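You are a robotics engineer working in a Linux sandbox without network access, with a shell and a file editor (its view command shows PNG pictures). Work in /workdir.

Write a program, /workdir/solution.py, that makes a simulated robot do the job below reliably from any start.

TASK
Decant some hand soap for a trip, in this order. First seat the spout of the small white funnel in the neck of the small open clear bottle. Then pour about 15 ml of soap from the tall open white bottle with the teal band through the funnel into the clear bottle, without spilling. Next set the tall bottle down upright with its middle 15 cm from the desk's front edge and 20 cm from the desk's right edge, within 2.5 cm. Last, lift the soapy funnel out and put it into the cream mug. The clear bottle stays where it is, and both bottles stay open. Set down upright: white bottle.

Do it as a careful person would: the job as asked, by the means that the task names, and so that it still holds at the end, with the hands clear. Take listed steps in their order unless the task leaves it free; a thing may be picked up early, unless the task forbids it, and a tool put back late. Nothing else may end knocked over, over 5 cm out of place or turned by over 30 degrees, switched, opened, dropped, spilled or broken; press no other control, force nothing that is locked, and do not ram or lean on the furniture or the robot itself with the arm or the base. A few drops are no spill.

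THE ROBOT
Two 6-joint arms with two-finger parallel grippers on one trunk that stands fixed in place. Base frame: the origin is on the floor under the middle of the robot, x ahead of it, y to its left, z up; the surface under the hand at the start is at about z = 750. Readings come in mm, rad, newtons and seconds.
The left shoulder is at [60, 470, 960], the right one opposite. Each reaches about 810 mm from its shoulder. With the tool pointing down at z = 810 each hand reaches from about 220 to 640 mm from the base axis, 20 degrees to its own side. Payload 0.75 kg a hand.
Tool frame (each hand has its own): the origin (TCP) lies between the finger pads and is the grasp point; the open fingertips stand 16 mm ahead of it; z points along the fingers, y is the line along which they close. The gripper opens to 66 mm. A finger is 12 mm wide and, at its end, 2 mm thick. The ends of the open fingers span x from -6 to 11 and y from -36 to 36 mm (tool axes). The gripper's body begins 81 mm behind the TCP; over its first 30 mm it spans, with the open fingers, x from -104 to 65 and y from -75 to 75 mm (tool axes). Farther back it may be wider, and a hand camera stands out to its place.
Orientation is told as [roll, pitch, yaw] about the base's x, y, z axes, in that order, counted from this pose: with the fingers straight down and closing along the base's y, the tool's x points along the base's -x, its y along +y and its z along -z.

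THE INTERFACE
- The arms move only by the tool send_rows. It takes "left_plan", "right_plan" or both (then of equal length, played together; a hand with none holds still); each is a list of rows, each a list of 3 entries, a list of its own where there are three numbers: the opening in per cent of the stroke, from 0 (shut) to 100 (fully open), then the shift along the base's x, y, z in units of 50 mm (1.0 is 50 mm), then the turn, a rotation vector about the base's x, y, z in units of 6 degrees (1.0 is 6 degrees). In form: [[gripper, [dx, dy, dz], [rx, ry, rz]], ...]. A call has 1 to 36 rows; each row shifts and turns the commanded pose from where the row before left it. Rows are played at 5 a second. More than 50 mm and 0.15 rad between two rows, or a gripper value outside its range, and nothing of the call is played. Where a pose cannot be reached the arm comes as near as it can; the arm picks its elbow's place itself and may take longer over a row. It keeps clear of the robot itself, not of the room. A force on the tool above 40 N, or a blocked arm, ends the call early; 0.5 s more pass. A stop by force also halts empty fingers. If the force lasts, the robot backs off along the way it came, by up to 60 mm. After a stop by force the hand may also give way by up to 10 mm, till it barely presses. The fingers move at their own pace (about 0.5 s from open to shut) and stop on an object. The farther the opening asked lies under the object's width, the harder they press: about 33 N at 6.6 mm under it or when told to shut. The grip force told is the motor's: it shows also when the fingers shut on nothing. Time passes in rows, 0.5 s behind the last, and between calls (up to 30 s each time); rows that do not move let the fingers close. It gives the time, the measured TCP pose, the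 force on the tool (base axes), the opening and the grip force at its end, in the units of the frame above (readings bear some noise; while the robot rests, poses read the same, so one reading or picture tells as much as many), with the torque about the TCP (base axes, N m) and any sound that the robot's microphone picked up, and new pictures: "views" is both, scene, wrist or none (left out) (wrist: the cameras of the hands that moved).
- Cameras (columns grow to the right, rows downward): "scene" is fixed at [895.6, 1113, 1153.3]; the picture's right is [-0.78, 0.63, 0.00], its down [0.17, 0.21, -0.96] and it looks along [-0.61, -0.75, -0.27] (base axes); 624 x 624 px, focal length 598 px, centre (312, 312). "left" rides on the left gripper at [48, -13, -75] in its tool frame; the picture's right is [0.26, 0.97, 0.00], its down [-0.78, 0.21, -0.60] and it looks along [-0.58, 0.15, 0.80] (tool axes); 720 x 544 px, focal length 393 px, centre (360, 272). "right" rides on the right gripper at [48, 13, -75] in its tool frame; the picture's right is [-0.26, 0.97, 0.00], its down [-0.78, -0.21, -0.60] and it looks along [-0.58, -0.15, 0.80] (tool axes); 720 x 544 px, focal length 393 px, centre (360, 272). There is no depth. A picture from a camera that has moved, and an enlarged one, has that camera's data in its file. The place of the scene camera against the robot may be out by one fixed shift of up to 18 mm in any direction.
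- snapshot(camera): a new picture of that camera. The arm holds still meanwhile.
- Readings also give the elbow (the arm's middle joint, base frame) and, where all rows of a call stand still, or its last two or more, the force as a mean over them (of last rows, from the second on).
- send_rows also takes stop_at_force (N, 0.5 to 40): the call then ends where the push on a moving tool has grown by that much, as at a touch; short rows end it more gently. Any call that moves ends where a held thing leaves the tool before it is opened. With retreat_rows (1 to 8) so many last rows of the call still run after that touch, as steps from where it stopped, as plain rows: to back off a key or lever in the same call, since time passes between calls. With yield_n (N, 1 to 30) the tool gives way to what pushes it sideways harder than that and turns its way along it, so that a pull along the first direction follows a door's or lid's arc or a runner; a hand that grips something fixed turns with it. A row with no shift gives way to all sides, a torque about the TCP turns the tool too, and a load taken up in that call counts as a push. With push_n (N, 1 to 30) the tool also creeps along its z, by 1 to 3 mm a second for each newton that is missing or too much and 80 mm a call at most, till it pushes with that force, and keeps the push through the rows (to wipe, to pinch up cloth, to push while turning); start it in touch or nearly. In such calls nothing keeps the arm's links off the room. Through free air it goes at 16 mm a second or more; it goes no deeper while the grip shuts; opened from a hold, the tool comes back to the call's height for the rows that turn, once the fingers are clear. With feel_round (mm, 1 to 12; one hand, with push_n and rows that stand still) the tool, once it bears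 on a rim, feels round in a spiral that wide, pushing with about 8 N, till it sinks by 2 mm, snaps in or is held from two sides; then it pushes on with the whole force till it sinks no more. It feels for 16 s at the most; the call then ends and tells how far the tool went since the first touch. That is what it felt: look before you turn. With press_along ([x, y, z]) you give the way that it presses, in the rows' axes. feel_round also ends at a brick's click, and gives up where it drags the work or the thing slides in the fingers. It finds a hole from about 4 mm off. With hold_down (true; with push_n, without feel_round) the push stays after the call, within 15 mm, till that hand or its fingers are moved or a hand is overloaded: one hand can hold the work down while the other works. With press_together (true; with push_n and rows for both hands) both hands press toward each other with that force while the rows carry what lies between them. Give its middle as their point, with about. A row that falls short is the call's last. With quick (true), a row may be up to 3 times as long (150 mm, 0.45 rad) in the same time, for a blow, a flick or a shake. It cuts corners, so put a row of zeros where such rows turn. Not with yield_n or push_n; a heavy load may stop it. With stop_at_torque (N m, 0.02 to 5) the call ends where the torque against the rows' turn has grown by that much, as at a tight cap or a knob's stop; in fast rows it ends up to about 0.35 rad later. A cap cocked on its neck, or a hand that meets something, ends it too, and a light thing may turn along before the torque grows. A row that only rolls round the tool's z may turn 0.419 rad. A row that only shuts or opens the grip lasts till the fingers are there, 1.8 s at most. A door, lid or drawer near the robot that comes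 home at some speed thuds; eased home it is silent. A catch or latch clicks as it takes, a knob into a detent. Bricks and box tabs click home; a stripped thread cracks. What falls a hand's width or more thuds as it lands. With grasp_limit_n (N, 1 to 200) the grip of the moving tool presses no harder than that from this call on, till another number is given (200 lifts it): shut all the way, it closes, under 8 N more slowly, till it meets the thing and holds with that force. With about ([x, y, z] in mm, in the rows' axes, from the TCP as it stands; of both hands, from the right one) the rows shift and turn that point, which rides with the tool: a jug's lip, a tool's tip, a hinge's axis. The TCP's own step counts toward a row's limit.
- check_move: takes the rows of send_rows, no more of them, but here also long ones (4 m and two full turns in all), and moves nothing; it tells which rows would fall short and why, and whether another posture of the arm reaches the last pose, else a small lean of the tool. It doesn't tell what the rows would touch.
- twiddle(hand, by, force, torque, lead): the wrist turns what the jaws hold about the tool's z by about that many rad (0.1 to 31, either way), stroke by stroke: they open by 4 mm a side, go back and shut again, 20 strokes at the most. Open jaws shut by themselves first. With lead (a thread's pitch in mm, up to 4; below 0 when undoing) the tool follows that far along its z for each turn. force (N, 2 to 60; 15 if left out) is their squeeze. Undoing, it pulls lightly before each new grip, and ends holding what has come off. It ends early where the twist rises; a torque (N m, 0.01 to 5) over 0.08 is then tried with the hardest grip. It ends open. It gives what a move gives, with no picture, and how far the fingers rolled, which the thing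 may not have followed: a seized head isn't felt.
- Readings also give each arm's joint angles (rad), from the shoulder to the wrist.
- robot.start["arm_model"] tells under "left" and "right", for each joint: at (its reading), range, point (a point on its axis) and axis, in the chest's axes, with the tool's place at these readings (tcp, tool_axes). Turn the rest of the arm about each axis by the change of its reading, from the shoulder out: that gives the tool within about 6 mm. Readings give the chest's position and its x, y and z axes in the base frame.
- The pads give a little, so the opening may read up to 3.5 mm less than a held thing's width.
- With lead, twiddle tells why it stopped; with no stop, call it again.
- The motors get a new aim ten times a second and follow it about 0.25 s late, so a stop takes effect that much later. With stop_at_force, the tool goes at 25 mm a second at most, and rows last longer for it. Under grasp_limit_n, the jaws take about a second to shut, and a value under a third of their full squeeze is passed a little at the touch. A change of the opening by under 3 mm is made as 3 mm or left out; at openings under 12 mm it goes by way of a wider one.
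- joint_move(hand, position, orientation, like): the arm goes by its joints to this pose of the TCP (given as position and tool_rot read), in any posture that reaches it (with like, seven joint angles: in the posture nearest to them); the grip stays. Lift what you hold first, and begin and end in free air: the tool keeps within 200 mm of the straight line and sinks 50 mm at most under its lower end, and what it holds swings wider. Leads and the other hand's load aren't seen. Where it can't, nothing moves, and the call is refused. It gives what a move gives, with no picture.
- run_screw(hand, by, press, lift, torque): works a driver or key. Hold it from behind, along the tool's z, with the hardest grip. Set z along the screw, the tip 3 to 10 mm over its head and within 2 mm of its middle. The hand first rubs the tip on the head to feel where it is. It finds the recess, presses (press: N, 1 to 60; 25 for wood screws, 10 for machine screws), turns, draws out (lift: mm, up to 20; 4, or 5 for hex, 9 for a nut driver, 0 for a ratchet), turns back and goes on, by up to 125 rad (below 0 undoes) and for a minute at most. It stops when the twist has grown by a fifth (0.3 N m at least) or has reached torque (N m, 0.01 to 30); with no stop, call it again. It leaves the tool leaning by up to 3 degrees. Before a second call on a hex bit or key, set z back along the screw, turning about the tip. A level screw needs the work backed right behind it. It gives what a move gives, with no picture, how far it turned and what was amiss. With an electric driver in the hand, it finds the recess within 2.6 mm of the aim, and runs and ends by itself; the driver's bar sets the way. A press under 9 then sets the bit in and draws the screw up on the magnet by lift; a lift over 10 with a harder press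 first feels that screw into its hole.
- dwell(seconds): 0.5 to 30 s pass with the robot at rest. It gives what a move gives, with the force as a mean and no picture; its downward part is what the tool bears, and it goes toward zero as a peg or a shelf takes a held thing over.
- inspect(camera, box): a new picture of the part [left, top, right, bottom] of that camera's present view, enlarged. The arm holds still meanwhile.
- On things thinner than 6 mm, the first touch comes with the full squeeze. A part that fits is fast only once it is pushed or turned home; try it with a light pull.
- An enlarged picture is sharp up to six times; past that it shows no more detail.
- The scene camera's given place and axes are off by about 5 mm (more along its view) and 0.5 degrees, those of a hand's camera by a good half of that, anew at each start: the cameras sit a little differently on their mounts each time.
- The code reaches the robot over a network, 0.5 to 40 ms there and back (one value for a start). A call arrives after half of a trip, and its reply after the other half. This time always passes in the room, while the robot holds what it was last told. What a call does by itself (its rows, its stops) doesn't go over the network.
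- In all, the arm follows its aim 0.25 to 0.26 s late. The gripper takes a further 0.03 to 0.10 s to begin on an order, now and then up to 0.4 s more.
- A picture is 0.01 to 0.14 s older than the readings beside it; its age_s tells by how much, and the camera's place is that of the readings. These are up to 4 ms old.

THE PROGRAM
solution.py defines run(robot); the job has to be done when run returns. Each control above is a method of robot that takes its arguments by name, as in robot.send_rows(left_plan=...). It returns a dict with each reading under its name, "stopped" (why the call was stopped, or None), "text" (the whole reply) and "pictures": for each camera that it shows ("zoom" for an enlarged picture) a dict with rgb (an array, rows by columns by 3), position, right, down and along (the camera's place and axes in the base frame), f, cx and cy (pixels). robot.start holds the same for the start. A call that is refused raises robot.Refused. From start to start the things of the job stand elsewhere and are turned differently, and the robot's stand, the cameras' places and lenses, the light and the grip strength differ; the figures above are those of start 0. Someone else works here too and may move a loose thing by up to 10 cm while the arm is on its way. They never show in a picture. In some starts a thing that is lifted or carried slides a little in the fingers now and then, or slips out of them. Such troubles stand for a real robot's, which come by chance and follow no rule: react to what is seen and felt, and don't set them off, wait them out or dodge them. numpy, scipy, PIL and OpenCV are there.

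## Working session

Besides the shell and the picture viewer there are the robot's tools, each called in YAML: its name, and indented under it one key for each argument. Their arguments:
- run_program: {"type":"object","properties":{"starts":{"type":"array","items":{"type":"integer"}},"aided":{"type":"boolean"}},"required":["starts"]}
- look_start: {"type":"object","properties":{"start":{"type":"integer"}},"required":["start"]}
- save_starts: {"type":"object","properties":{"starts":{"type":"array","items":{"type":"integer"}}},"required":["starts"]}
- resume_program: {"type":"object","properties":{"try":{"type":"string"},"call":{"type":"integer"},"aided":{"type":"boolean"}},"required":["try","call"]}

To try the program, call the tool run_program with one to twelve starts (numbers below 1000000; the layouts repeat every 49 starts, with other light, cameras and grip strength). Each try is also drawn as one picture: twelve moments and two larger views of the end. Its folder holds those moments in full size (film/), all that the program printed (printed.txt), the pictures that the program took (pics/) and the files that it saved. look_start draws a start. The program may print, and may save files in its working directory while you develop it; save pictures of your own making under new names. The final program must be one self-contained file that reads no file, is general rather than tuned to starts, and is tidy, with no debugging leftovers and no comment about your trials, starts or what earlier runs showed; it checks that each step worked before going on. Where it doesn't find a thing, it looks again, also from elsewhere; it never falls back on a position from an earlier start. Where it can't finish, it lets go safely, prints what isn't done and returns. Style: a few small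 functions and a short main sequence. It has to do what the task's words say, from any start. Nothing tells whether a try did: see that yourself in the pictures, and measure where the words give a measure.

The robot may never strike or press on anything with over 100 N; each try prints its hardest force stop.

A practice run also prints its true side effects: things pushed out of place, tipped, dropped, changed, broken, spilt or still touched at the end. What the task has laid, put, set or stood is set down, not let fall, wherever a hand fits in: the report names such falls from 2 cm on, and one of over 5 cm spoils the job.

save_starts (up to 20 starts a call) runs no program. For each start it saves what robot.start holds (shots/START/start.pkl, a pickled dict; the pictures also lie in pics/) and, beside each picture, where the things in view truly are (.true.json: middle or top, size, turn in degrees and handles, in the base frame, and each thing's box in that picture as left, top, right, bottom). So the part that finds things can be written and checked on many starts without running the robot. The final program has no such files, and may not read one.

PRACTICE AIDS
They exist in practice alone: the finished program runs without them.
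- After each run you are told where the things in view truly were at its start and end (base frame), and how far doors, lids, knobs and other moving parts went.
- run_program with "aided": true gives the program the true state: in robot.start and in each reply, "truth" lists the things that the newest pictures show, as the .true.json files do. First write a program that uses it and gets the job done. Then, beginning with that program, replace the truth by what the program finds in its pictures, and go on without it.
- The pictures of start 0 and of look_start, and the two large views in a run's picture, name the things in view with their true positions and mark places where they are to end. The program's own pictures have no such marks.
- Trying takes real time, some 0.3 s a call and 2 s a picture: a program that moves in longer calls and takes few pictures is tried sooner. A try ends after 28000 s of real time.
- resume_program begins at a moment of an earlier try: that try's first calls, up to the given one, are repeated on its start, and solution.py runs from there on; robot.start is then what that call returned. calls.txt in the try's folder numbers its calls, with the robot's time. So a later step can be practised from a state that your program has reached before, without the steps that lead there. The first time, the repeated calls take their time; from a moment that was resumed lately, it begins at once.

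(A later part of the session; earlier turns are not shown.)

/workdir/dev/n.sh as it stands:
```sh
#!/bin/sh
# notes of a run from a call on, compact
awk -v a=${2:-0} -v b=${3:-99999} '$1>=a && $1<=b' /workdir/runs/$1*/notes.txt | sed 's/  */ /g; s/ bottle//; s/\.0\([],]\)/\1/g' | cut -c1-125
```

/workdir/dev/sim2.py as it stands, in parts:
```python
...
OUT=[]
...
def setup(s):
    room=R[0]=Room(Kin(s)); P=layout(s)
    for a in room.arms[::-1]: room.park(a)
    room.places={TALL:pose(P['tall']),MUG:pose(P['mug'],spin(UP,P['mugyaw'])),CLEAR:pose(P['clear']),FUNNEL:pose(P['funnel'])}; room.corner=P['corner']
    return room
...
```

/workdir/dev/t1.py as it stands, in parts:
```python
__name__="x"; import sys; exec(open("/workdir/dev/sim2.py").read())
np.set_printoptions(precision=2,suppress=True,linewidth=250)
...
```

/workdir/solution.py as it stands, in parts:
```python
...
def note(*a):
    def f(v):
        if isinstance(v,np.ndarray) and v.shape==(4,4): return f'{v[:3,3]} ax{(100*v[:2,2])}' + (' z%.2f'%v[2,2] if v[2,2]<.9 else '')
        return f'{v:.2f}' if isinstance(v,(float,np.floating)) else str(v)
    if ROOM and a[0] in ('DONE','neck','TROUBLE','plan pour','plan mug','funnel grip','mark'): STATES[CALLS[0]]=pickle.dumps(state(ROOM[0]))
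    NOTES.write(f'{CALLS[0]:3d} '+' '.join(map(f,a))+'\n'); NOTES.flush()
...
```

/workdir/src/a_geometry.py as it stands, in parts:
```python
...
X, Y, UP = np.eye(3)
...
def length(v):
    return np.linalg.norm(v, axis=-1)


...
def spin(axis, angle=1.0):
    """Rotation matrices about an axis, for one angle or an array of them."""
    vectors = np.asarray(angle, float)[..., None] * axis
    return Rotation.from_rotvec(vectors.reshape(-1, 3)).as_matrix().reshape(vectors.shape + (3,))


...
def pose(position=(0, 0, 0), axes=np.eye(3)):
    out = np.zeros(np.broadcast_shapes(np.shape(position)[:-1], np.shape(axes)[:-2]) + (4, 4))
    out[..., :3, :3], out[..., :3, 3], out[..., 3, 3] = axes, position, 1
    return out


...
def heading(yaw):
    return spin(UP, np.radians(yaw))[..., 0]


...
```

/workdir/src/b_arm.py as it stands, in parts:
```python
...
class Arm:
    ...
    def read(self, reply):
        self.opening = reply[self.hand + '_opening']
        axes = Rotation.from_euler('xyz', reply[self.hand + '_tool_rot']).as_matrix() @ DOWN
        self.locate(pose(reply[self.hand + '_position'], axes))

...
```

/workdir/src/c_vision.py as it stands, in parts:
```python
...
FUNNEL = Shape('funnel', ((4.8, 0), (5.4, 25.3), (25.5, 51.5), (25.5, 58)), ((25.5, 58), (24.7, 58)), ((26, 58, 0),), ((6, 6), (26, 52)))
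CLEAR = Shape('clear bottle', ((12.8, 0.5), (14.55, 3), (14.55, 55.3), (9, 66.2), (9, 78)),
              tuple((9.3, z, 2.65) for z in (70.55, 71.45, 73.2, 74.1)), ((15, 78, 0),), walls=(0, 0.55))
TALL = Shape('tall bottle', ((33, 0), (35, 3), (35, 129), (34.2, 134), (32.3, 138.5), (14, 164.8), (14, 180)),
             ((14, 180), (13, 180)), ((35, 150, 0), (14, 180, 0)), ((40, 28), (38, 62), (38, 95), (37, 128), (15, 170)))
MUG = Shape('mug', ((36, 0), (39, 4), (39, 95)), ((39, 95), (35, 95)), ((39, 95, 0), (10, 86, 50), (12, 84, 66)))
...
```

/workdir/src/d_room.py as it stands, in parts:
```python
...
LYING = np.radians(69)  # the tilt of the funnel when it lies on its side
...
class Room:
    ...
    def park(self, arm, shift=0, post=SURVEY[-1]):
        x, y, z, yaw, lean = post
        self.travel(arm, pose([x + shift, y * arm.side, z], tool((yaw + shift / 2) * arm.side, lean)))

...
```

```bash
cd /workdir; sh dev/n.sh 053_start138 55 280 | grep -E "miss|neck|true clear|viewpoint|DONE" | cut -c1-80 | awk '{printf "%s | ",$0} END{print ""}' | sed 's/  */ /g'; cat dev/mi.py
```

```text
 57 viewpoint left -20.00 28.00 252.00 19.00 34.00 26.81 | 61 viewpoint left -100.00 33.00 210.00 19.00 32.01 27.06 | 65 neck [448.7 23.4 749.2] ax[ 1.2 -0.5] 0.43 [-1.1 0.5 -1. ] | 65 miss [-2.5 -2.4] 21.00 0 | 67 miss [0.5 0.2] 19.87 0 | 69 miss [-0.9 -0.4] 9.56 0 | 71 miss [-0.2 0.2] 4.81 0 | 73 miss [ 1.2 -0.2] -0.47 11.81 | 75 miss [ 0.6 -0.9] 4.90 0 | 77 miss [ 0.5 -0.4] 5.35 0 | 78 true clear [451, 24, 789] 1 | 79 miss [1.4 0.4] -1.31 12.35 | 80 true clear [451, 23, 789] 0 | 81 miss [0.7 0.7] 3.97 0 | 83 miss [0.6 0.7] 4.34 0 | 85 miss [0.6 0.8] 5.20 0 | 87 miss [ 0.7 -1.8] 4.31 0 | 89 miss [ 1.1 -0.7] 3.07 0 | 91 miss [ 0.2 -0.1] 2.59 0 | 93 miss [-0.4 0.5] -1.44 9.59 | 95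 miss [-0.6 -0.2] -0.79 0 | 97 miss [-0.4 0.5] -1.06 6.21 | 99 miss [-0.2 -0.8] 0.66 0 | 101 miss [-0.5 0.3] -1.20 7.66 | 103 miss [-0.1 0.6] -0.05 0 | 105 miss [0.8 0.7] -1.20 6.95 | 107 miss [-0.3 0.9] -0.44 0 | 109 miss [-1.3 0.3] 2.39 0 | 111 miss [-0.1 1.3] 3.74 0 | 113 miss [-0.7 -0.1] 3.29 0 | 115 miss [-0.8 -0.3] -1.26 10.29 | 131 viewpoint left -20.00 28.00 252.00 19.00 37.27 27.43 | 135 viewpoint left -100.00 33.00 210.00 19.00 31.84 30.46 | 139 neck [448.7 23.9 749.5] ax[ 1. -0.1] 0.46 [-0.9 1.2 -0.9] | 139 miss [-2.1 -3.7] 24.93 0 | 141 miss [-2.2 -1.4] 15.32 0 | 143 miss [-1.1 0.6] 10.20 0 | 145 miss [-0.7 1.1] 3.58 0 | 147 miss [ 0.5 -0.4] 1.36 0 | 149 miss [ 1. -1.1] -0.51 8.36 | 151 miss [-0.6 -2.2] 0.22 0 | 153 miss [ 0.5 -1.7] 2.09 0 | 155 miss [0.7 0.1] 3.68 0 | 157 miss [0.6 1.4] -0.37 10.68 | 159 miss [-0. 0.4] 2.60 0 | 161 miss [0.9 0.8] 0.67 9.60 | 163 miss [-1.9 1.3] 1.58 0 | 165 miss [0.5 0.9] 4.09 0 | 167 miss [1.9 0.6] 7.14 0 | 169 miss [0.9 0.1] 4.01 0 | 171 miss [ 1.1 -0.4] -0.51 11.01 | 173 miss [ 0.1 -2.2] 3.74 0 | 175 miss [0.7 1.5] 4.85 0 | 177 miss [-0.9 -0.1] 3.47 0 | 179 miss [-0.9 -0.3] 1.37 0 | 181 miss [-0.6 -0.9] 1.83 0 | 183 miss [0.5 0.7] 3.44 0 | 185 miss [1. 0.5] -0.52 10.44 | 187 miss [1. 0.1] 3.92 0 | 189 miss [1.2 0.2] 5.26 0 | 205 viewpoint left -20.00 28.00 252.00 19.00 38.33 28.01 | 209 viewpoint left -100.00 33.00 210.00 19.00 31.04 25.80 | 213 neck [448.6 23.8 749.7] ax[ 0.9 -0.1] 0.47 [-0.5 1.1 -1.3] | 213 miss [-0.8 -2.9] 21.72 0 | 215 miss [ 0.4 -0.5] 17.17 0 | 217 miss [-2.4 -1.6] 6.00 0 | 219 miss [-1.4 1.6] 5.30 0 | 221 miss [-0.6 0.7] 3.57 0 | 223 miss [0.4 0.7] -0.96 10.57 | 225 miss [-0.4 -0.7] 3.23 0 | 226 true clear [450, 22, 789] 1 | 227 miss [-1.1 -1.7] -5.58 10.23 | 228 true clear [450, 22, 789] 0 | 229 miss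 [-0.9 -1.8] -13.45 0 | 230 true clear [451, 22, 789] 1 | 231 miss [-0.6 -1.9] -22.68 0 | 232 true clear [451, 23, 789] 0 | 240 DONE seat_funnel | 259 viewpoint left -100.00 33.00 230.00 19.00 31.94 27.18 | 
import re,sys,glob,numpy as np
np.set_printoptions(precision=1,suppress=True)
num=lambda s:[float(v) for v in re.findall(r'-?\d+\.?\d*',s)]
for r in sys.argv[1:]:
  for run in sorted(glob.glob(f'/workdir/runs/{r}*')):
    T={}; seq=[]; est=None; yaws=[]
    for l in open(run+'/notes.txt'):
        w=l.split()
        if w[1]=='true': T[w[2]]=np.array(num(l)[1:])
        elif w[1]=='viewpoint': yaws.append(float(w[3]))
        elif w[1]=='see' and w[3]=='funnel': est=np.array(num(l)[1:4])
        elif w[1]=='neck': v=num(l); mouth=np.array(v[1:4])+[.78*v[4],.78*v[5],78]; seq.append((yaws[-2:],[]))
        elif w[1]=='miss' and seq: v=num(l); seq[-1][1].append((*(est-mouth),*(T['funnel'][:3]-T['clear'][:3]-[0,0,68]),v[4]))
    for y,s in seq:
        s=np.array(s); ok=(s[:,2]>-2.5); d=(s[:,:3]-s[:,3:6])[ok]
        print(run[14:],y,len(s),'bias',d.mean(0),'sd',d.std(0),'dips',' '.join(('IN' if not k else '')+f'({a[0]:.1f},{a[1]:.1f},{a[2]:.0f})' for a,k in zip(s,ok) if a[6]))
```

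```bash
cd /workdir; python3 dev/mi.py 051 053 | cut -c1-220
```

```text
051_start100 [20.0, 100.0] 7 bias [ 0.5 -0.9  1.1] sd [0.4 1.  0.4] dips IN(-1.0,1.4,-8)
051_start104 [10.0, 90.0] 15 bias [-0.2 -0.3  0.1] sd [0.4 0.5 0.3] dips (2.2,-1.5,0) (1.2,-0.2,-2)
051_start105 [0.0, 90.0] 26 bias [-0.4 -0.6  1.1] sd [0.6 0.6 0.3] dips (1.5,-2.3,1) (1.7,-0.1,1) (-1.2,-2.4,1) (1.3,-1.1,1) (0.9,-2.1,1) (0.8,-2.1,1) (1.7,-2.5,1)
051_start105 [0.0, 90.0] 26 bias [-0.6 -0.3  0.7] sd [0.6 0.5 0.3] dips (2.1,-1.3,1) (0.7,-2.0,1) (-1.8,-1.9,1)
051_start105 [0.0, 90.0] 26 bias [-0.2 -0.7  0.9] sd [0.6 0.5 0.4] dips (1.3,-0.5,1) (0.3,-0.2,1) (0.8,-0.9,1) (1.0,-0.3,1) (0.2,-0.5,1) (0.6,-0.5,1) (0.9,-0.7,1) (2.4,-1.0,1)
051_start105 [0.0, 90.0] 26 bias [ 0.4 -0.3 -0.1] sd [0.8 0.4 0.3] dips (0.7,-1.3,0) (1.6,-2.5,0) (-0.4,-1.4,0) (1.3,-1.5,-0) (0.3,-2.3,0) (-1.0,-2.1,0)
051_start105 [0.0, 90.0] 9 bias [ 0.1 -0.7 -0.3] sd [0.3 0.7 0.3] dips (1.1,-2.4,0) IN(-0.4,-1.5,-3)
051_start109 [20.0, 90.0] 7 bias [0.4 0.7 0.3] sd [0.7 0.6 0.6] dips IN(-2.3,0.8,-8)
051_start111 [20.0, 100.0] 6 bias [-0.1 -0.4  0.9] sd [0.4 0.3 0.3] dips IN(-1.1,1.3,-9)
051_start112 [10.0, 100.0] 26 bias [ 0.2 -1.1  1.1] sd [0.3 0.5 0.3] dips (1.3,-1.3,1) (2.0,-1.6,1) (-0.5,-2.1,1) (0.3,-2.0,1) (1.8,-1.7,1) (0.4,0.9,1) (0.8,-0.8,1)
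051_start112 [10.0, 100.0] 15 bias [-0.2  0.7  1. ] sd [0.3 0.8 0.3] dips (0.8,-0.3,1) (0.8,-1.6,1) IN(-1.3,3.1,-8)
051_start114 [10.0, 90.0] 7 bias [0.4 0.4 0. ] sd [0.3 0.5 0.4] dips IN(-1.8,-0.6,-6)
051_start116 [-30.0, -90.0] 14 bias [ 0.3 -1.   0.3] sd [0.2 0.4 0.3] dips IN(0.5,-1.3,-3)
051_start117 [0.0, 100.0] 10 bias [-0.1 -0.4 -0. ] sd [0.2 0.4 0.2] dips IN(-0.5,-0.6,-3)
051_start118 [0.0, 100.0] 26 bias [-0.9  1.7 -0.3] sd [0.4 0.6 0.3] dips (1.5,-2.5,0) (0.2,-0.4,0) (0.9,-1.5,-0) (0.4,-2.1,0) (0.3,-2.8,0) (0.9,-0.7,0)
051_start118 [0.0, 100.0] 11 bias [-0.2  1.  -0.1] sd [0.4 0.4 0.3] dips (1.3,-0.8,0) IN(-1.4,0.3,-3)
051_start123 [20.0, 90.0] 15 bias [-0.5 -0.4 -0. ] sd [0.4 0.3 0.2] dips (-0.2,0.7,-0) (0.1,0.1,0) IN(-1.9,0.4,-8)
051_start123 [20.0, 90.0] 15 bias [ 0.  -1.1 -0. ] sd [0.2 0.3 0.3] dips (1.5,0.9,0) IN(-0.4,-0.9,-6)
053_start124 [30.0, 100.0] 10 bias [ 1.1 -1.3  1.1] sd [2.3 0.8 0.8] dips (1.8,-3.1,1) (6.9,-1.6,-2)
053_start125 [20.0, 110.0] 24 bias [ 0.6  0.1 -0.5] sd [0.3 0.3 0.3] dips (-0.2,-1.9,-0) (-1.5,-0.5,-0) (1.4,-0.4,-0) (-1.0,-0.6,1) IN(-0.1,-0.1,-4)
053_start127 [10.0, 110.0] 22 bias [-0.5  0.2  1. ] sd [0.4 0.7 0.4] dips (0.8,0.1,1) (0.7,-0.2,1) (1.5,-0.4,1) (1.3,-0.5,1) (1.7,-0.7,1) (0.2,0.3,1) IN(-1.3,-0.1,-4)
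053_start128 [0.0, 90.0] 26 bias [-2.   1.9  0. ] sd [1.2 1.4 0.5] dips (0.4,-0.1,-0) (-0.3,0.4,-0) (0.8,1.3,0) (-1.2,1.4,-0)
053_start128 [0.0, 90.0] 12 bias [-0.2 -1.   0. ] sd [0.5 0.3 0.4] dips IN(0.1,1.1,-5)
053_start129 [0.0, 100.0] 7 bias [-0.3  0.   0.6] sd [0.3 0.5 0.2] dips IN(-0.7,0.5,-7)
053_start131 [20.0, 110.0] 7 bias [ 0.5  0.1 -1.7] sd [0.3 0.3 0.3] dips IN(-1.0,2.1,-7)
053_start132 [0.0, 100.0] 7 bias [-0.2  0.5 -0.6] sd [0.2 0.4 0.2] dips IN(-0.8,2.0,-8)
053_start134 [10.0, 100.0] 6 bias [ 1.1  1.3 -0.4] sd [0.4 0.4 0.2] dips IN(-1.3,-0.1,-8)
053_start136 [0.0, 110.0] 26 bias [-0.3  0.6  0.3] sd [0.5 0.8 0.4] dips (1.4,-1.9,0) (0.8,-0.1,0) (0.8,-1.4,1) (1.5,0.2,0) (1.8,-0.4,0) (-1.6,0.8,0) (0.2,0.6,1)
053_start136 [0.0, 90.0] 7 bias [0.3 0.6 0.1] sd [0.4 0.2 0.3] dips IN(-1.4,1.3,-8)
053_start138 [-20.0, -100.0] 26 bias [ 0.2  0.2 -0.6] sd [0.5 0.5 0.3] dips (1.3,-0.3,-1) (1.5,1.3,-1) (-0.2,1.7,-1) (-0.3,1.5,-0) (-0.3,1.5,-0) (1.0,1.6,-1) (-0.6,0.7,-0)
053_start138 [-20.0, -100.0] 26 bias [-0.3 -0.4 -0.9] sd [0.3 0.4 0.3] dips (1.0,-1.5,-1) (0.6,1.0,-1) (1.1,0.7,0) (1.1,-0.7,-1) (1.0,0.2,-1)
053_start138 [-20.0, -100.0] 10 bias [ 0.  -0.4 -1.1] sd [0.3 0.6 0.2] dips (0.4,0.5,-1) IN(-1.1,-2.5,-6)
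053_start140 [10.0, 100.0] 7 bias [-0.4  0.7 -0. ] sd [0.2 0.2 0.3] dips IN(-0.9,2.5,-8)
```

```bash
cd /workdir; for r in runs/051* runs/053*; do echo $r $(grep " dip " $r/notes.txt | awk '$5>0{printf "%s ",$6}') '|' $(tail -1 $r/printed.txt); done
```

```text
runs/051_start100 1.63 3.67 6.79 10.60 14.40 | done, 14 ml poured
runs/051_start104 3.53 4.35 7.61 10.87 14.54 | done, 15 ml poured
runs/051_start105 0.54 1.90 4.48 7.88 10.87 14.27 | done, 14 ml poured
runs/051_start107 | ValueError: cannot convert float NaN to integer
runs/051_start109 3.40 5.98 8.97 13.04 15.90 | done, 16 ml poured
runs/051_start111 1.36 2.85 5.57 8.70 12.09 15.49 | done, 15 ml poured
runs/051_start112 1.63 5.16 7.61 10.87 13.99 15.49 | done, 15 ml poured
runs/051_start114 1.36 3.12 6.25 8.56 11.68 15.22 | done, 15 ml poured
runs/051_start116 1.22 3.80 6.79 10.60 12.91 15.35 | done, 15 ml poured
runs/051_start117 1.09 3.40 5.84 9.51 12.64 15.62 | done, 16 ml poured
runs/051_start118 2.58 6.52 9.38 12.50 15.49 | done, 15 ml poured
runs/051_start123 4.35 4.48 6.25 10.46 12.91 15.90 | done, 16 ml poured
runs/053_start124 1.90 5.57 8.83 12.50 15.90 | done, 16 ml poured
runs/053_start125 3.26 5.71 8.02 11.41 14.81 | done, 15 ml poured
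runs/053_start127 4.21 6.79 9.92 12.91 15.62 | done, 16 ml poured
runs/053_start128 2.58 5.43 8.70 12.36 15.22 | done, 15 ml poured
runs/053_start129 3.40 9.38 12.23 14.95 | done, 15 ml poured
runs/053_start131 4.76 7.74 11.68 15.49 | done, 15 ml poured
runs/053_start132 1.36 3.67 6.79 10.05 13.59 15.90 | done, 16 ml poured
runs/053_start134 0.14 3.94 7.47 11.14 14.27 | done, 14 ml poured
runs/053_start136 2.04 3.80 7.20 10.87 14.81 | done, 15 ml poured
runs/053_start138 0.68 1.63 3.40 5.98 9.38 13.18 15.35 | done, 15 ml poured
runs/053_start140 2.58 5.30 8.42 11.14 14.95 | done, 15 ml poured
runs/053_start141 | not done: seat_funnel, pour, set_down, stow_funnel
```

```bash
cd /workdir/dev; nproc; cat > sim3.py <<'E'
__name__="x"; import sys; exec(open("/workdir/dev/sim2.py").read())
R0={FUNNEL:27,CLEAR:15,TALL:35,MUG:50}
def moved(s,k):
    room=setup(s); rng=np.random.default_rng(1000*k+s); shape=[FUNNEL,FUNNEL,TALL,MUG,CLEAR][k%5]
    while 1:
        d=rng.uniform(50,100)*heading(rng.uniform(0,360)); p=room.places[shape][:3,3]+d
        if all(length(p-q[:3,3])>R0[shape]+R0[o]+15 for o,q in room.places.items() if o is not shape) and max(room.corner[0],177)+R0[shape]+10<p[0]<room.corner[0]+390: break
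    room.places[shape]=pose(d)@room.places[shape]
    if k%5==1: room.places[shape]=pose(p+24*UP,spin(UP,rng.uniform(0,7))@spin(Y,LYING))@pose(-54*UP)
    return room,shape,p
if 1:
  for k in map(int,sys.argv[1:]):
    for s in range(49):
      room,shape,p=moved(s,k); OUT.clear()
      try:
        for st in (seat_funnel,pour,set_down,stow_funnel): st(room)
        for a in room.arms: room.park(a)
      except Trouble as e: print(k,s,shape.name,p,'!! '+st.__name__+' '+str(e),'|'.join(OUT).replace('viewpoi','v'),flush=True)
    print('end',k,flush=True)
E
for k in 0 1 2 3 4; do OMP_NUM_THREADS=1 timeout 570 python3 sim3.py $k > s3_$k.txt 2>&1 & done; wait; cat s3_?.txt | cut -c1-200
```

```text
2
<string>:194: UserWarning: Gimbal lock detected. Setting third angle to zero since it is not possible to uniquely determine all angles.
<string>:194: UserWarning: Gimbal lock detected. Setting third angle to zero since it is not possible to uniquely determine all angles.
1 21 funnel [536.   87.4 750. ] !! seat_funnel the left arm cannot follow its path funnel  l -10 85 3
<string>:194: UserWarning: Gimbal lock detected. Setting third angle to zero since it is not possible to uniquely determine all angles.
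<string>:194: UserWarning: Gimbal lock detected. Setting third angle to zero since it is not possible to uniquely determine all angles.
3 21 mug [336.1 235.3 750. ] !! stow_funnel the funnel is out of reach funnel  r 50 35 15|v l -50 28 302|v l -90 28 363|tall gr 10 25|plan po 90 25|v l -70 33 331|funnel  r 100 25 -32
<string>:194: UserWarning: Gimbal lock detected. Setting third angle to zero since it is not possible to uniquely determine all angles.
4 6 clear bottle [489.8 -87.7 750. ] !! seat_funnel the funnel is out of reach funnel  l -100 45 -18
```

```bash
cd /workdir; cat runs/04[4-9]*/printed.txt runs/05*/printed.txt | grep -v "^done" | cut -c1-70 | sort | uniq -c | sort -rn | head -30; cat > dev/mv.py <<'E'
import re,glob,numpy as np
for r in sorted(glob.glob('runs/04[4-9]*')+glob.glob('runs/05[0-3]*')):
    T={}; o=[]
    try: L=open(r+'/notes.txt').readlines()
    except: continue
    done=0
    for l in L:
        w=l.split()
        if w[1]=='DONE': done+=1
        if w[1]=='true':
            v=np.array([float(x) for x in re.findall(r'-?\d+\.?\d*',l)][1:])
            if w[2] in T and np.linalg.norm(v[:2]-T[w[2]][:2])>20 and abs(v[2]-T[w[2]][2])<16 and v[2]<{'funnel':785,'tall':843,'clear':795,'mug':800}[w[2]] and T[w[2]][2]<{'funnel':785,'tall':843,'clear':795,'mug':800}[w[2]]: o.append(f'{w[2]}@{w[0]}/{done} {T[w[2]][:2]}->{v[:2]} tilt {v[3]:.0f}')
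            T[w[2]]=v
    if o: print(r[5:],o)
E
python3 dev/mv.py
```

```text
     13 seat_funnel: the funnel is not where it was
     12 pour: the tall bottle has slid in the fingers
      7 seat_funnel: the left arm does not reach
      5 stow_funnel: the fingers missed the funnel
      3 seat_funnel: the spout does not go into the neck
      3 seat_funnel: the funnel is out of reach
      3 pour: stopped in row 7 (right hand): the held thing left the tool; the
      2 seat_funnel: the fingers missed the funnel
      2 seat_funnel: cannot find the funnel
      2 not done: seat_funnel, pour, set_down, stow_funnel
      2 gauge 15.9
      2 Traceback (most recent call last):
      2   File "<frozen runpy>", line 88, in _run_code
      2   File "<frozen runpy>", line 203, in _run_module_as_main
      1 stow_funnel: the mug is not where it was
      1 stow_funnel: the funnel is out of reach
      1 stow_funnel: the funnel is not in the mug
      1 stow_funnel: stopped in row 17 (right hand): the held thing left the t
      1 stow_funnel: stopped in row 1 (right hand): the force on the tool pass
      1 set_down: the right arm cannot follow its path
      1 set_down: stopped in row 2 (right hand): the held thing left the tool;
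      1 seat_funnel: stopped in row 14 (left hand): the held thing left the to
      1 pour: stopped in row 6 (right hand): the held thing left the tool; the
      1 pour: stopped in row 5 (right hand): the held thing left the tool; the
      1 not done: stow_funnel
      1 gauge 15.8
      1 gauge 15.1
      1 ValueError: cannot convert float NaN to integer
044_start35 ['funnel@38/0 [385.  45.]->[439.  67.] tilt 67', 'funnel@40/0 [443.  68.]->[475.  39.] tilt 69']
044_start5 ['funnel@40/0 [352.  81.]->[345. 163.] tilt 69']
045_start15 ['funnel@37/0 [284. -30.]->[285. -89.] tilt 69']
051_start107 ['funnel@36/0 [335. 137.]->[318. 151.] tilt 78', 'funnel@37/0 [318. 151.]->[288. 179.] tilt 69']
051_start117 ['mug@35/0 [259. 121.]->[312.  93.] tilt 0']
053_start124 ['funnel@37/0 [377.  95.]->[365. 176.] tilt 69']
053_start129 ['funnel@39/0 [422.  51.]->[410. 163.] tilt 68']
053_start141 ['funnel@37/0 [293.   1.]->[376.  -8.] tilt 69']
```

```bash
cd /workdir; cat > dev/fin.sh <<'E'
#!/bin/sh
# final build: no notes, no debug
cd /workdir; cat src/[a-f]_*.py | grep -v '^ *note(' > solution.py; python3 -m pyflakes solution.py 2>/dev/null; python3 -c "import solution"; grep -n "note" solution.py; wc solution.py
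E
sh dev/fin.sh; awk 'length>120{print FILENAME":"FNR": "length}' src/*.py | wc -l; awk 'length>124 && !/^ *note/{print FILENAME":"FNR": "length": "$0}' src/*.py; python3 -m pyflakes --version
```

```text
722:    """Search views for a thing and note its place; look again at doubtful ones. A funnel in the air marks the clear bottle."""
 1186  7862 61060 solution.py
32
src/c_vision.py:7: 137: FUNNEL = Shape('funnel', ((4.8, 0), (5.4, 25.3), (25.5, 51.5), (25.5, 58)), ((25.5, 58), (24.7, 58)), ((26, 58, 0),), ((6, 6), (26, 52)))
src/c_vision.py:13: 126: HANDLE = [(46, 0, 81), (52, 0, 81), (58, 0, 79), (65, 0, 74), (70, 0, 66), (72, 0, 56), (69, 0, 44), (62, 0, 31), (52, 0, 21)]
src/c_vision.py:66: 134:     return pose(picture['position'], Rotation.from_matrix(np.transpose([picture[k] for k in ('right', 'down', 'along')])).as_matrix())
src/c_vision.py:273: 125:         return {arm: (p[:6], p[6:9], mounts[arm] @ pose(axes=spin(p[9:]))) for arm, p in zip(arms, x.reshape(2, 12) @ usual)}
src/d_room.py:57: 145:         detours = (rng.normal(size=(160, 2, 6)) * [0.3, 0.25, 0.3, 0, 0, 0] + [0, -0.4, 0.15, 0, 0, 0]) * np.linspace(0, 1.3, 160)[:, None, None]
src/d_room.py:84: 127:         """Take a camera to where it has a free sight of a point, out of the way of tool poses that the other arm will take."""
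src/d_room.py:85: 134:         yaw, rise, span, off = combinations(YAWS, elevation + np.array([-13, -5, 0, 6, 14]), distance * 1.2 ** np.arange(6), (19, 34))
src/d_room.py:93: 130:         worth = np.minimum(np.minimum(room, free + 5), 30) - 60 * (free < 3) - (rise - elevation) ** 2 / 10 - 25 * span / distance
src/d_room.py:165: 127:     """Search views for a thing and note its place; look again at doubtful ones. A funnel in the air marks the clear bottle."""
src/d_room.py:166: 128:     if shape is CLEAR and FUNNEL in room.places and room.places[FUNNEL][2, 3] > DESK + 30 and tilt_of(room.places[FUNNEL]) < 14:
src/e_steps.py:11: 125:     return np.stack([raised(backed(frames, 70), 15), backed(frames, 70), backed(frames, 35), frames, raised(frames, 55)], -3)
src/e_steps.py:74: 132:         worth = 9 * np.log(np.maximum(space + 2, 0.01)) + here / 10 - 0.08 * np.abs(lean - lean_wanted) - 3 * (lean < 10) + arm.side
src/e_steps.py:94: 126:     """Lift the held funnel out of the neck as the other camera watches. If the bottle comes along, go down and start anew."""
src/e_steps.py:234: 130:     level = pose(carry(room.places[FUNNEL], 58 * UP) + 38 * UP - 3 * heading(yaw), spin(UP, np.radians(yaw)) @ spin(Y, np.pi / 2))
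src/e_steps.py:354: 141:     best = np.argmax(space - 0.3 * np.abs(lean) - 0.2 * tilt - 3 * np.maximum(tilt - 22, 0) - 5 * length(frames[:, :3, 1] - arm.pose[:3, 1]))
python3.13: No module named pyflakes
```

```bash
cd /workdir; cp -r src src_bak_054; export PYTHONPATH=$PYTHONPATH:dev; awk 'length>120 && !/^ *note/{print FILENAME":"FNR": "$0}' src/*.py | cut -c1-170; cat dev/ed.py
```

```text
src/b_arm.py:56:                          np.arccos(np.clip(m[..., 2, 2], -1, 1)), np.arctan2(m[..., 2, 1], -m[..., 2, 0])], -1) * self.signs
src/b_arm.py:73:         return np.concatenate([centres, np.broadcast_to(np.r_[hand[:, 3], [40] * 4][:, None], centres[..., :1].shape)], -1)
src/b_arm.py:104:         """Go through joint postures, leading each joint by its play. At rest, the joints creep and use some of it up."""
src/b_arm.py:138:         """Shift a point of the tool a little: by the wrist, with the shoulder going one way only and the elbow still."""
src/c_vision.py:4: # A round thing, all as (radius, height): its profile, its open rims, and cylinders (with their x) and balls that cover it.
src/c_vision.py:7: FUNNEL = Shape('funnel', ((4.8, 0), (5.4, 25.3), (25.5, 51.5), (25.5, 58)), ((25.5, 58), (24.7, 58)), ((26, 58, 0),), ((6, 6), (26, 52)))
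src/c_vision.py:13: HANDLE = [(46, 0, 81), (52, 0, 81), (58, 0, 79), (65, 0, 74), (70, 0, 66), (72, 0, 56), (69, 0, 44), (62, 0, 31), (52, 0, 21)]
src/c_vision.py:66:     return pose(picture['position'], Rotation.from_matrix(np.transpose([picture[k] for k in ('right', 'down', 'along')])).as_matrix())
src/c_vision.py:100:     shift = np.stack([np.sum((view.project(carry(place, local + e)) - pixels) * normal, 1) * 20 for e in np.eye(3) / 10], 1)
src/c_vision.py:214:         sides = line + np.multiply.outer([(5, -5), (7.5, -7.5)], across * view.f / length(view.eye - carry(place, 60 * UP)))
src/c_vision.py:259:             rows += [(i, j, a[m.queryIdx], b[m.trainIdx]) for m, second in pairs if m.distance < 0.7 * second.distance][:80]
src/c_vision.py:269:     usual = np.diag([0.004, 0.004, 0.004, 0.045, 0.028, 0.04, 1.5, 2, 3, 0.004, 0.004, 0.004])  # joints, shoulder, camera
src/c_vision.py:273:         return {arm: (p[:6], p[6:9], mounts[arm] @ pose(axes=spin(p[9:]))) for arm, p in zip(arms, x.reshape(2, 12) @ usual)}
src/d_room.py:4: # Tool poses (x, y, z, yaw, lean) of the left arm that overlook the desk; the right arm mirrors them. It waits in the last.
src/d_room.py:40:             gaps += [length(centres - ball[:3]) - ball[3] - 10 for q in (other.q, *other.claim) for ball in other.balls(q)]
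src/d_room.py:46:         steady = np.minimum(27 * q[..., 2] - 7, 75 * q[..., 4] - 5)  # a stretched elbow or a straight wrist moves coarsely
src/d_room.py:57:         detours = (rng.normal(size=(160, 2, 6)) * [0.3, 0.25, 0.3, 0, 0, 0] + [0, -0.4, 0.15, 0, 0, 0]) * np.linspace(0, 1.3, 160)[:, None, None]
src/d_room.py:84:         """Take a camera to where it has a free sight of a point, out of the way of tool poses that the other arm will take."""
src/d_room.py:85:         yaw, rise, span, off = combinations(YAWS, elevation + np.array([-13, -5, 0, 6, 14]), distance * 1.2 ** np.arange(6), (19, 34))
src/d_room.py:93:         worth = np.minimum(np.minimum(room, free + 5), 30) - 60 * (free < 3) - (rise - elevation) ** 2 / 10 - 25 * span / distance
src/d_room.py:146:         lying = pose(np.c_[x, y, np.full_like(x, DESK + 24)], spin(UP, np.radians(yaw)) @ spin(Y, LYING)) @ pose(-54 * UP)
src/d_room.py:165:     """Search views for a thing and note its place; look again at doubtful ones. A funnel in the air marks the clear bottle."""
src/d_room.py:166:     if shape is CLEAR and FUNNEL in room.places and room.places[FUNNEL][2, 3] > DESK + 30 and tilt_of(room.places[FUNNEL]) < 14:
src/d_room.py:182:     """Note the desk's front right corner. The robot's stand may hide the front edge there, so that is taken beside it."""
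src/e_steps.py:11:     return np.stack([raised(backed(frames, 70), 15), backed(frames, 70), backed(frames, 35), frames, raised(frames, 55)], -3)
src/e_steps.py:45:     """Of some turns (degrees from the arm's own heading), the roomiest tool pose that stands the held thing on a point."""
src/e_steps.py:74:         worth = 9 * np.log(np.maximum(space + 2, 0.01)) + here / 10 - 0.08 * np.abs(lean - lean_wanted) - 3 * (lean < 10) + arm.side
src/e_steps.py:94:     """Lift the held funnel out of the neck as the other camera watches. If the bottle comes along, go down and start anew."""
src/e_steps.py:234:     level = pose(carry(room.places[FUNNEL], 58 * UP) + 38 * UP - 3 * heading(yaw), spin(UP, np.radians(yaw)) @ spin(Y, np.pi / 2))
src/e_steps.py:243:     now, then = (sample(v.light, v.project(carry(place, arc + heights[:, None, None] * UP))) + 12 for v in (view, earlier))
src/e_steps.py:354:     best = np.argmax(space - 0.3 * np.abs(lean) - 0.2 * tilt - 3 * np.maximum(tilt - 22, 0) - 5 * length(frames[:, :3, 1] - arm.pose[:3, 1]))
src/f_main.py:6:     """Stand the tall bottle back if it is held, and the funnel too if the job is stuck. Lift the hands off the things."""
def sub(f,a,b):
    import glob
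    f=glob.glob(f'/workdir/src/{f}_*.py')[0]
    s=open(f).read(); assert s.count(a)==1,(f,a,s.count(a)); open(f,'w').write(s.replace(a,b))
def redo(f,start,end,new):
    import glob
    f=glob.glob(f'/workdir/src/{f}_*.py')[0]
    s=open(f).read(); assert s.count(start)==1,(start,s.count(start)); a=s.index(start); b=s.index(end,a+1) if end else len(s)
    open(f,'w').write(s[:a]+new+s[b:])
```

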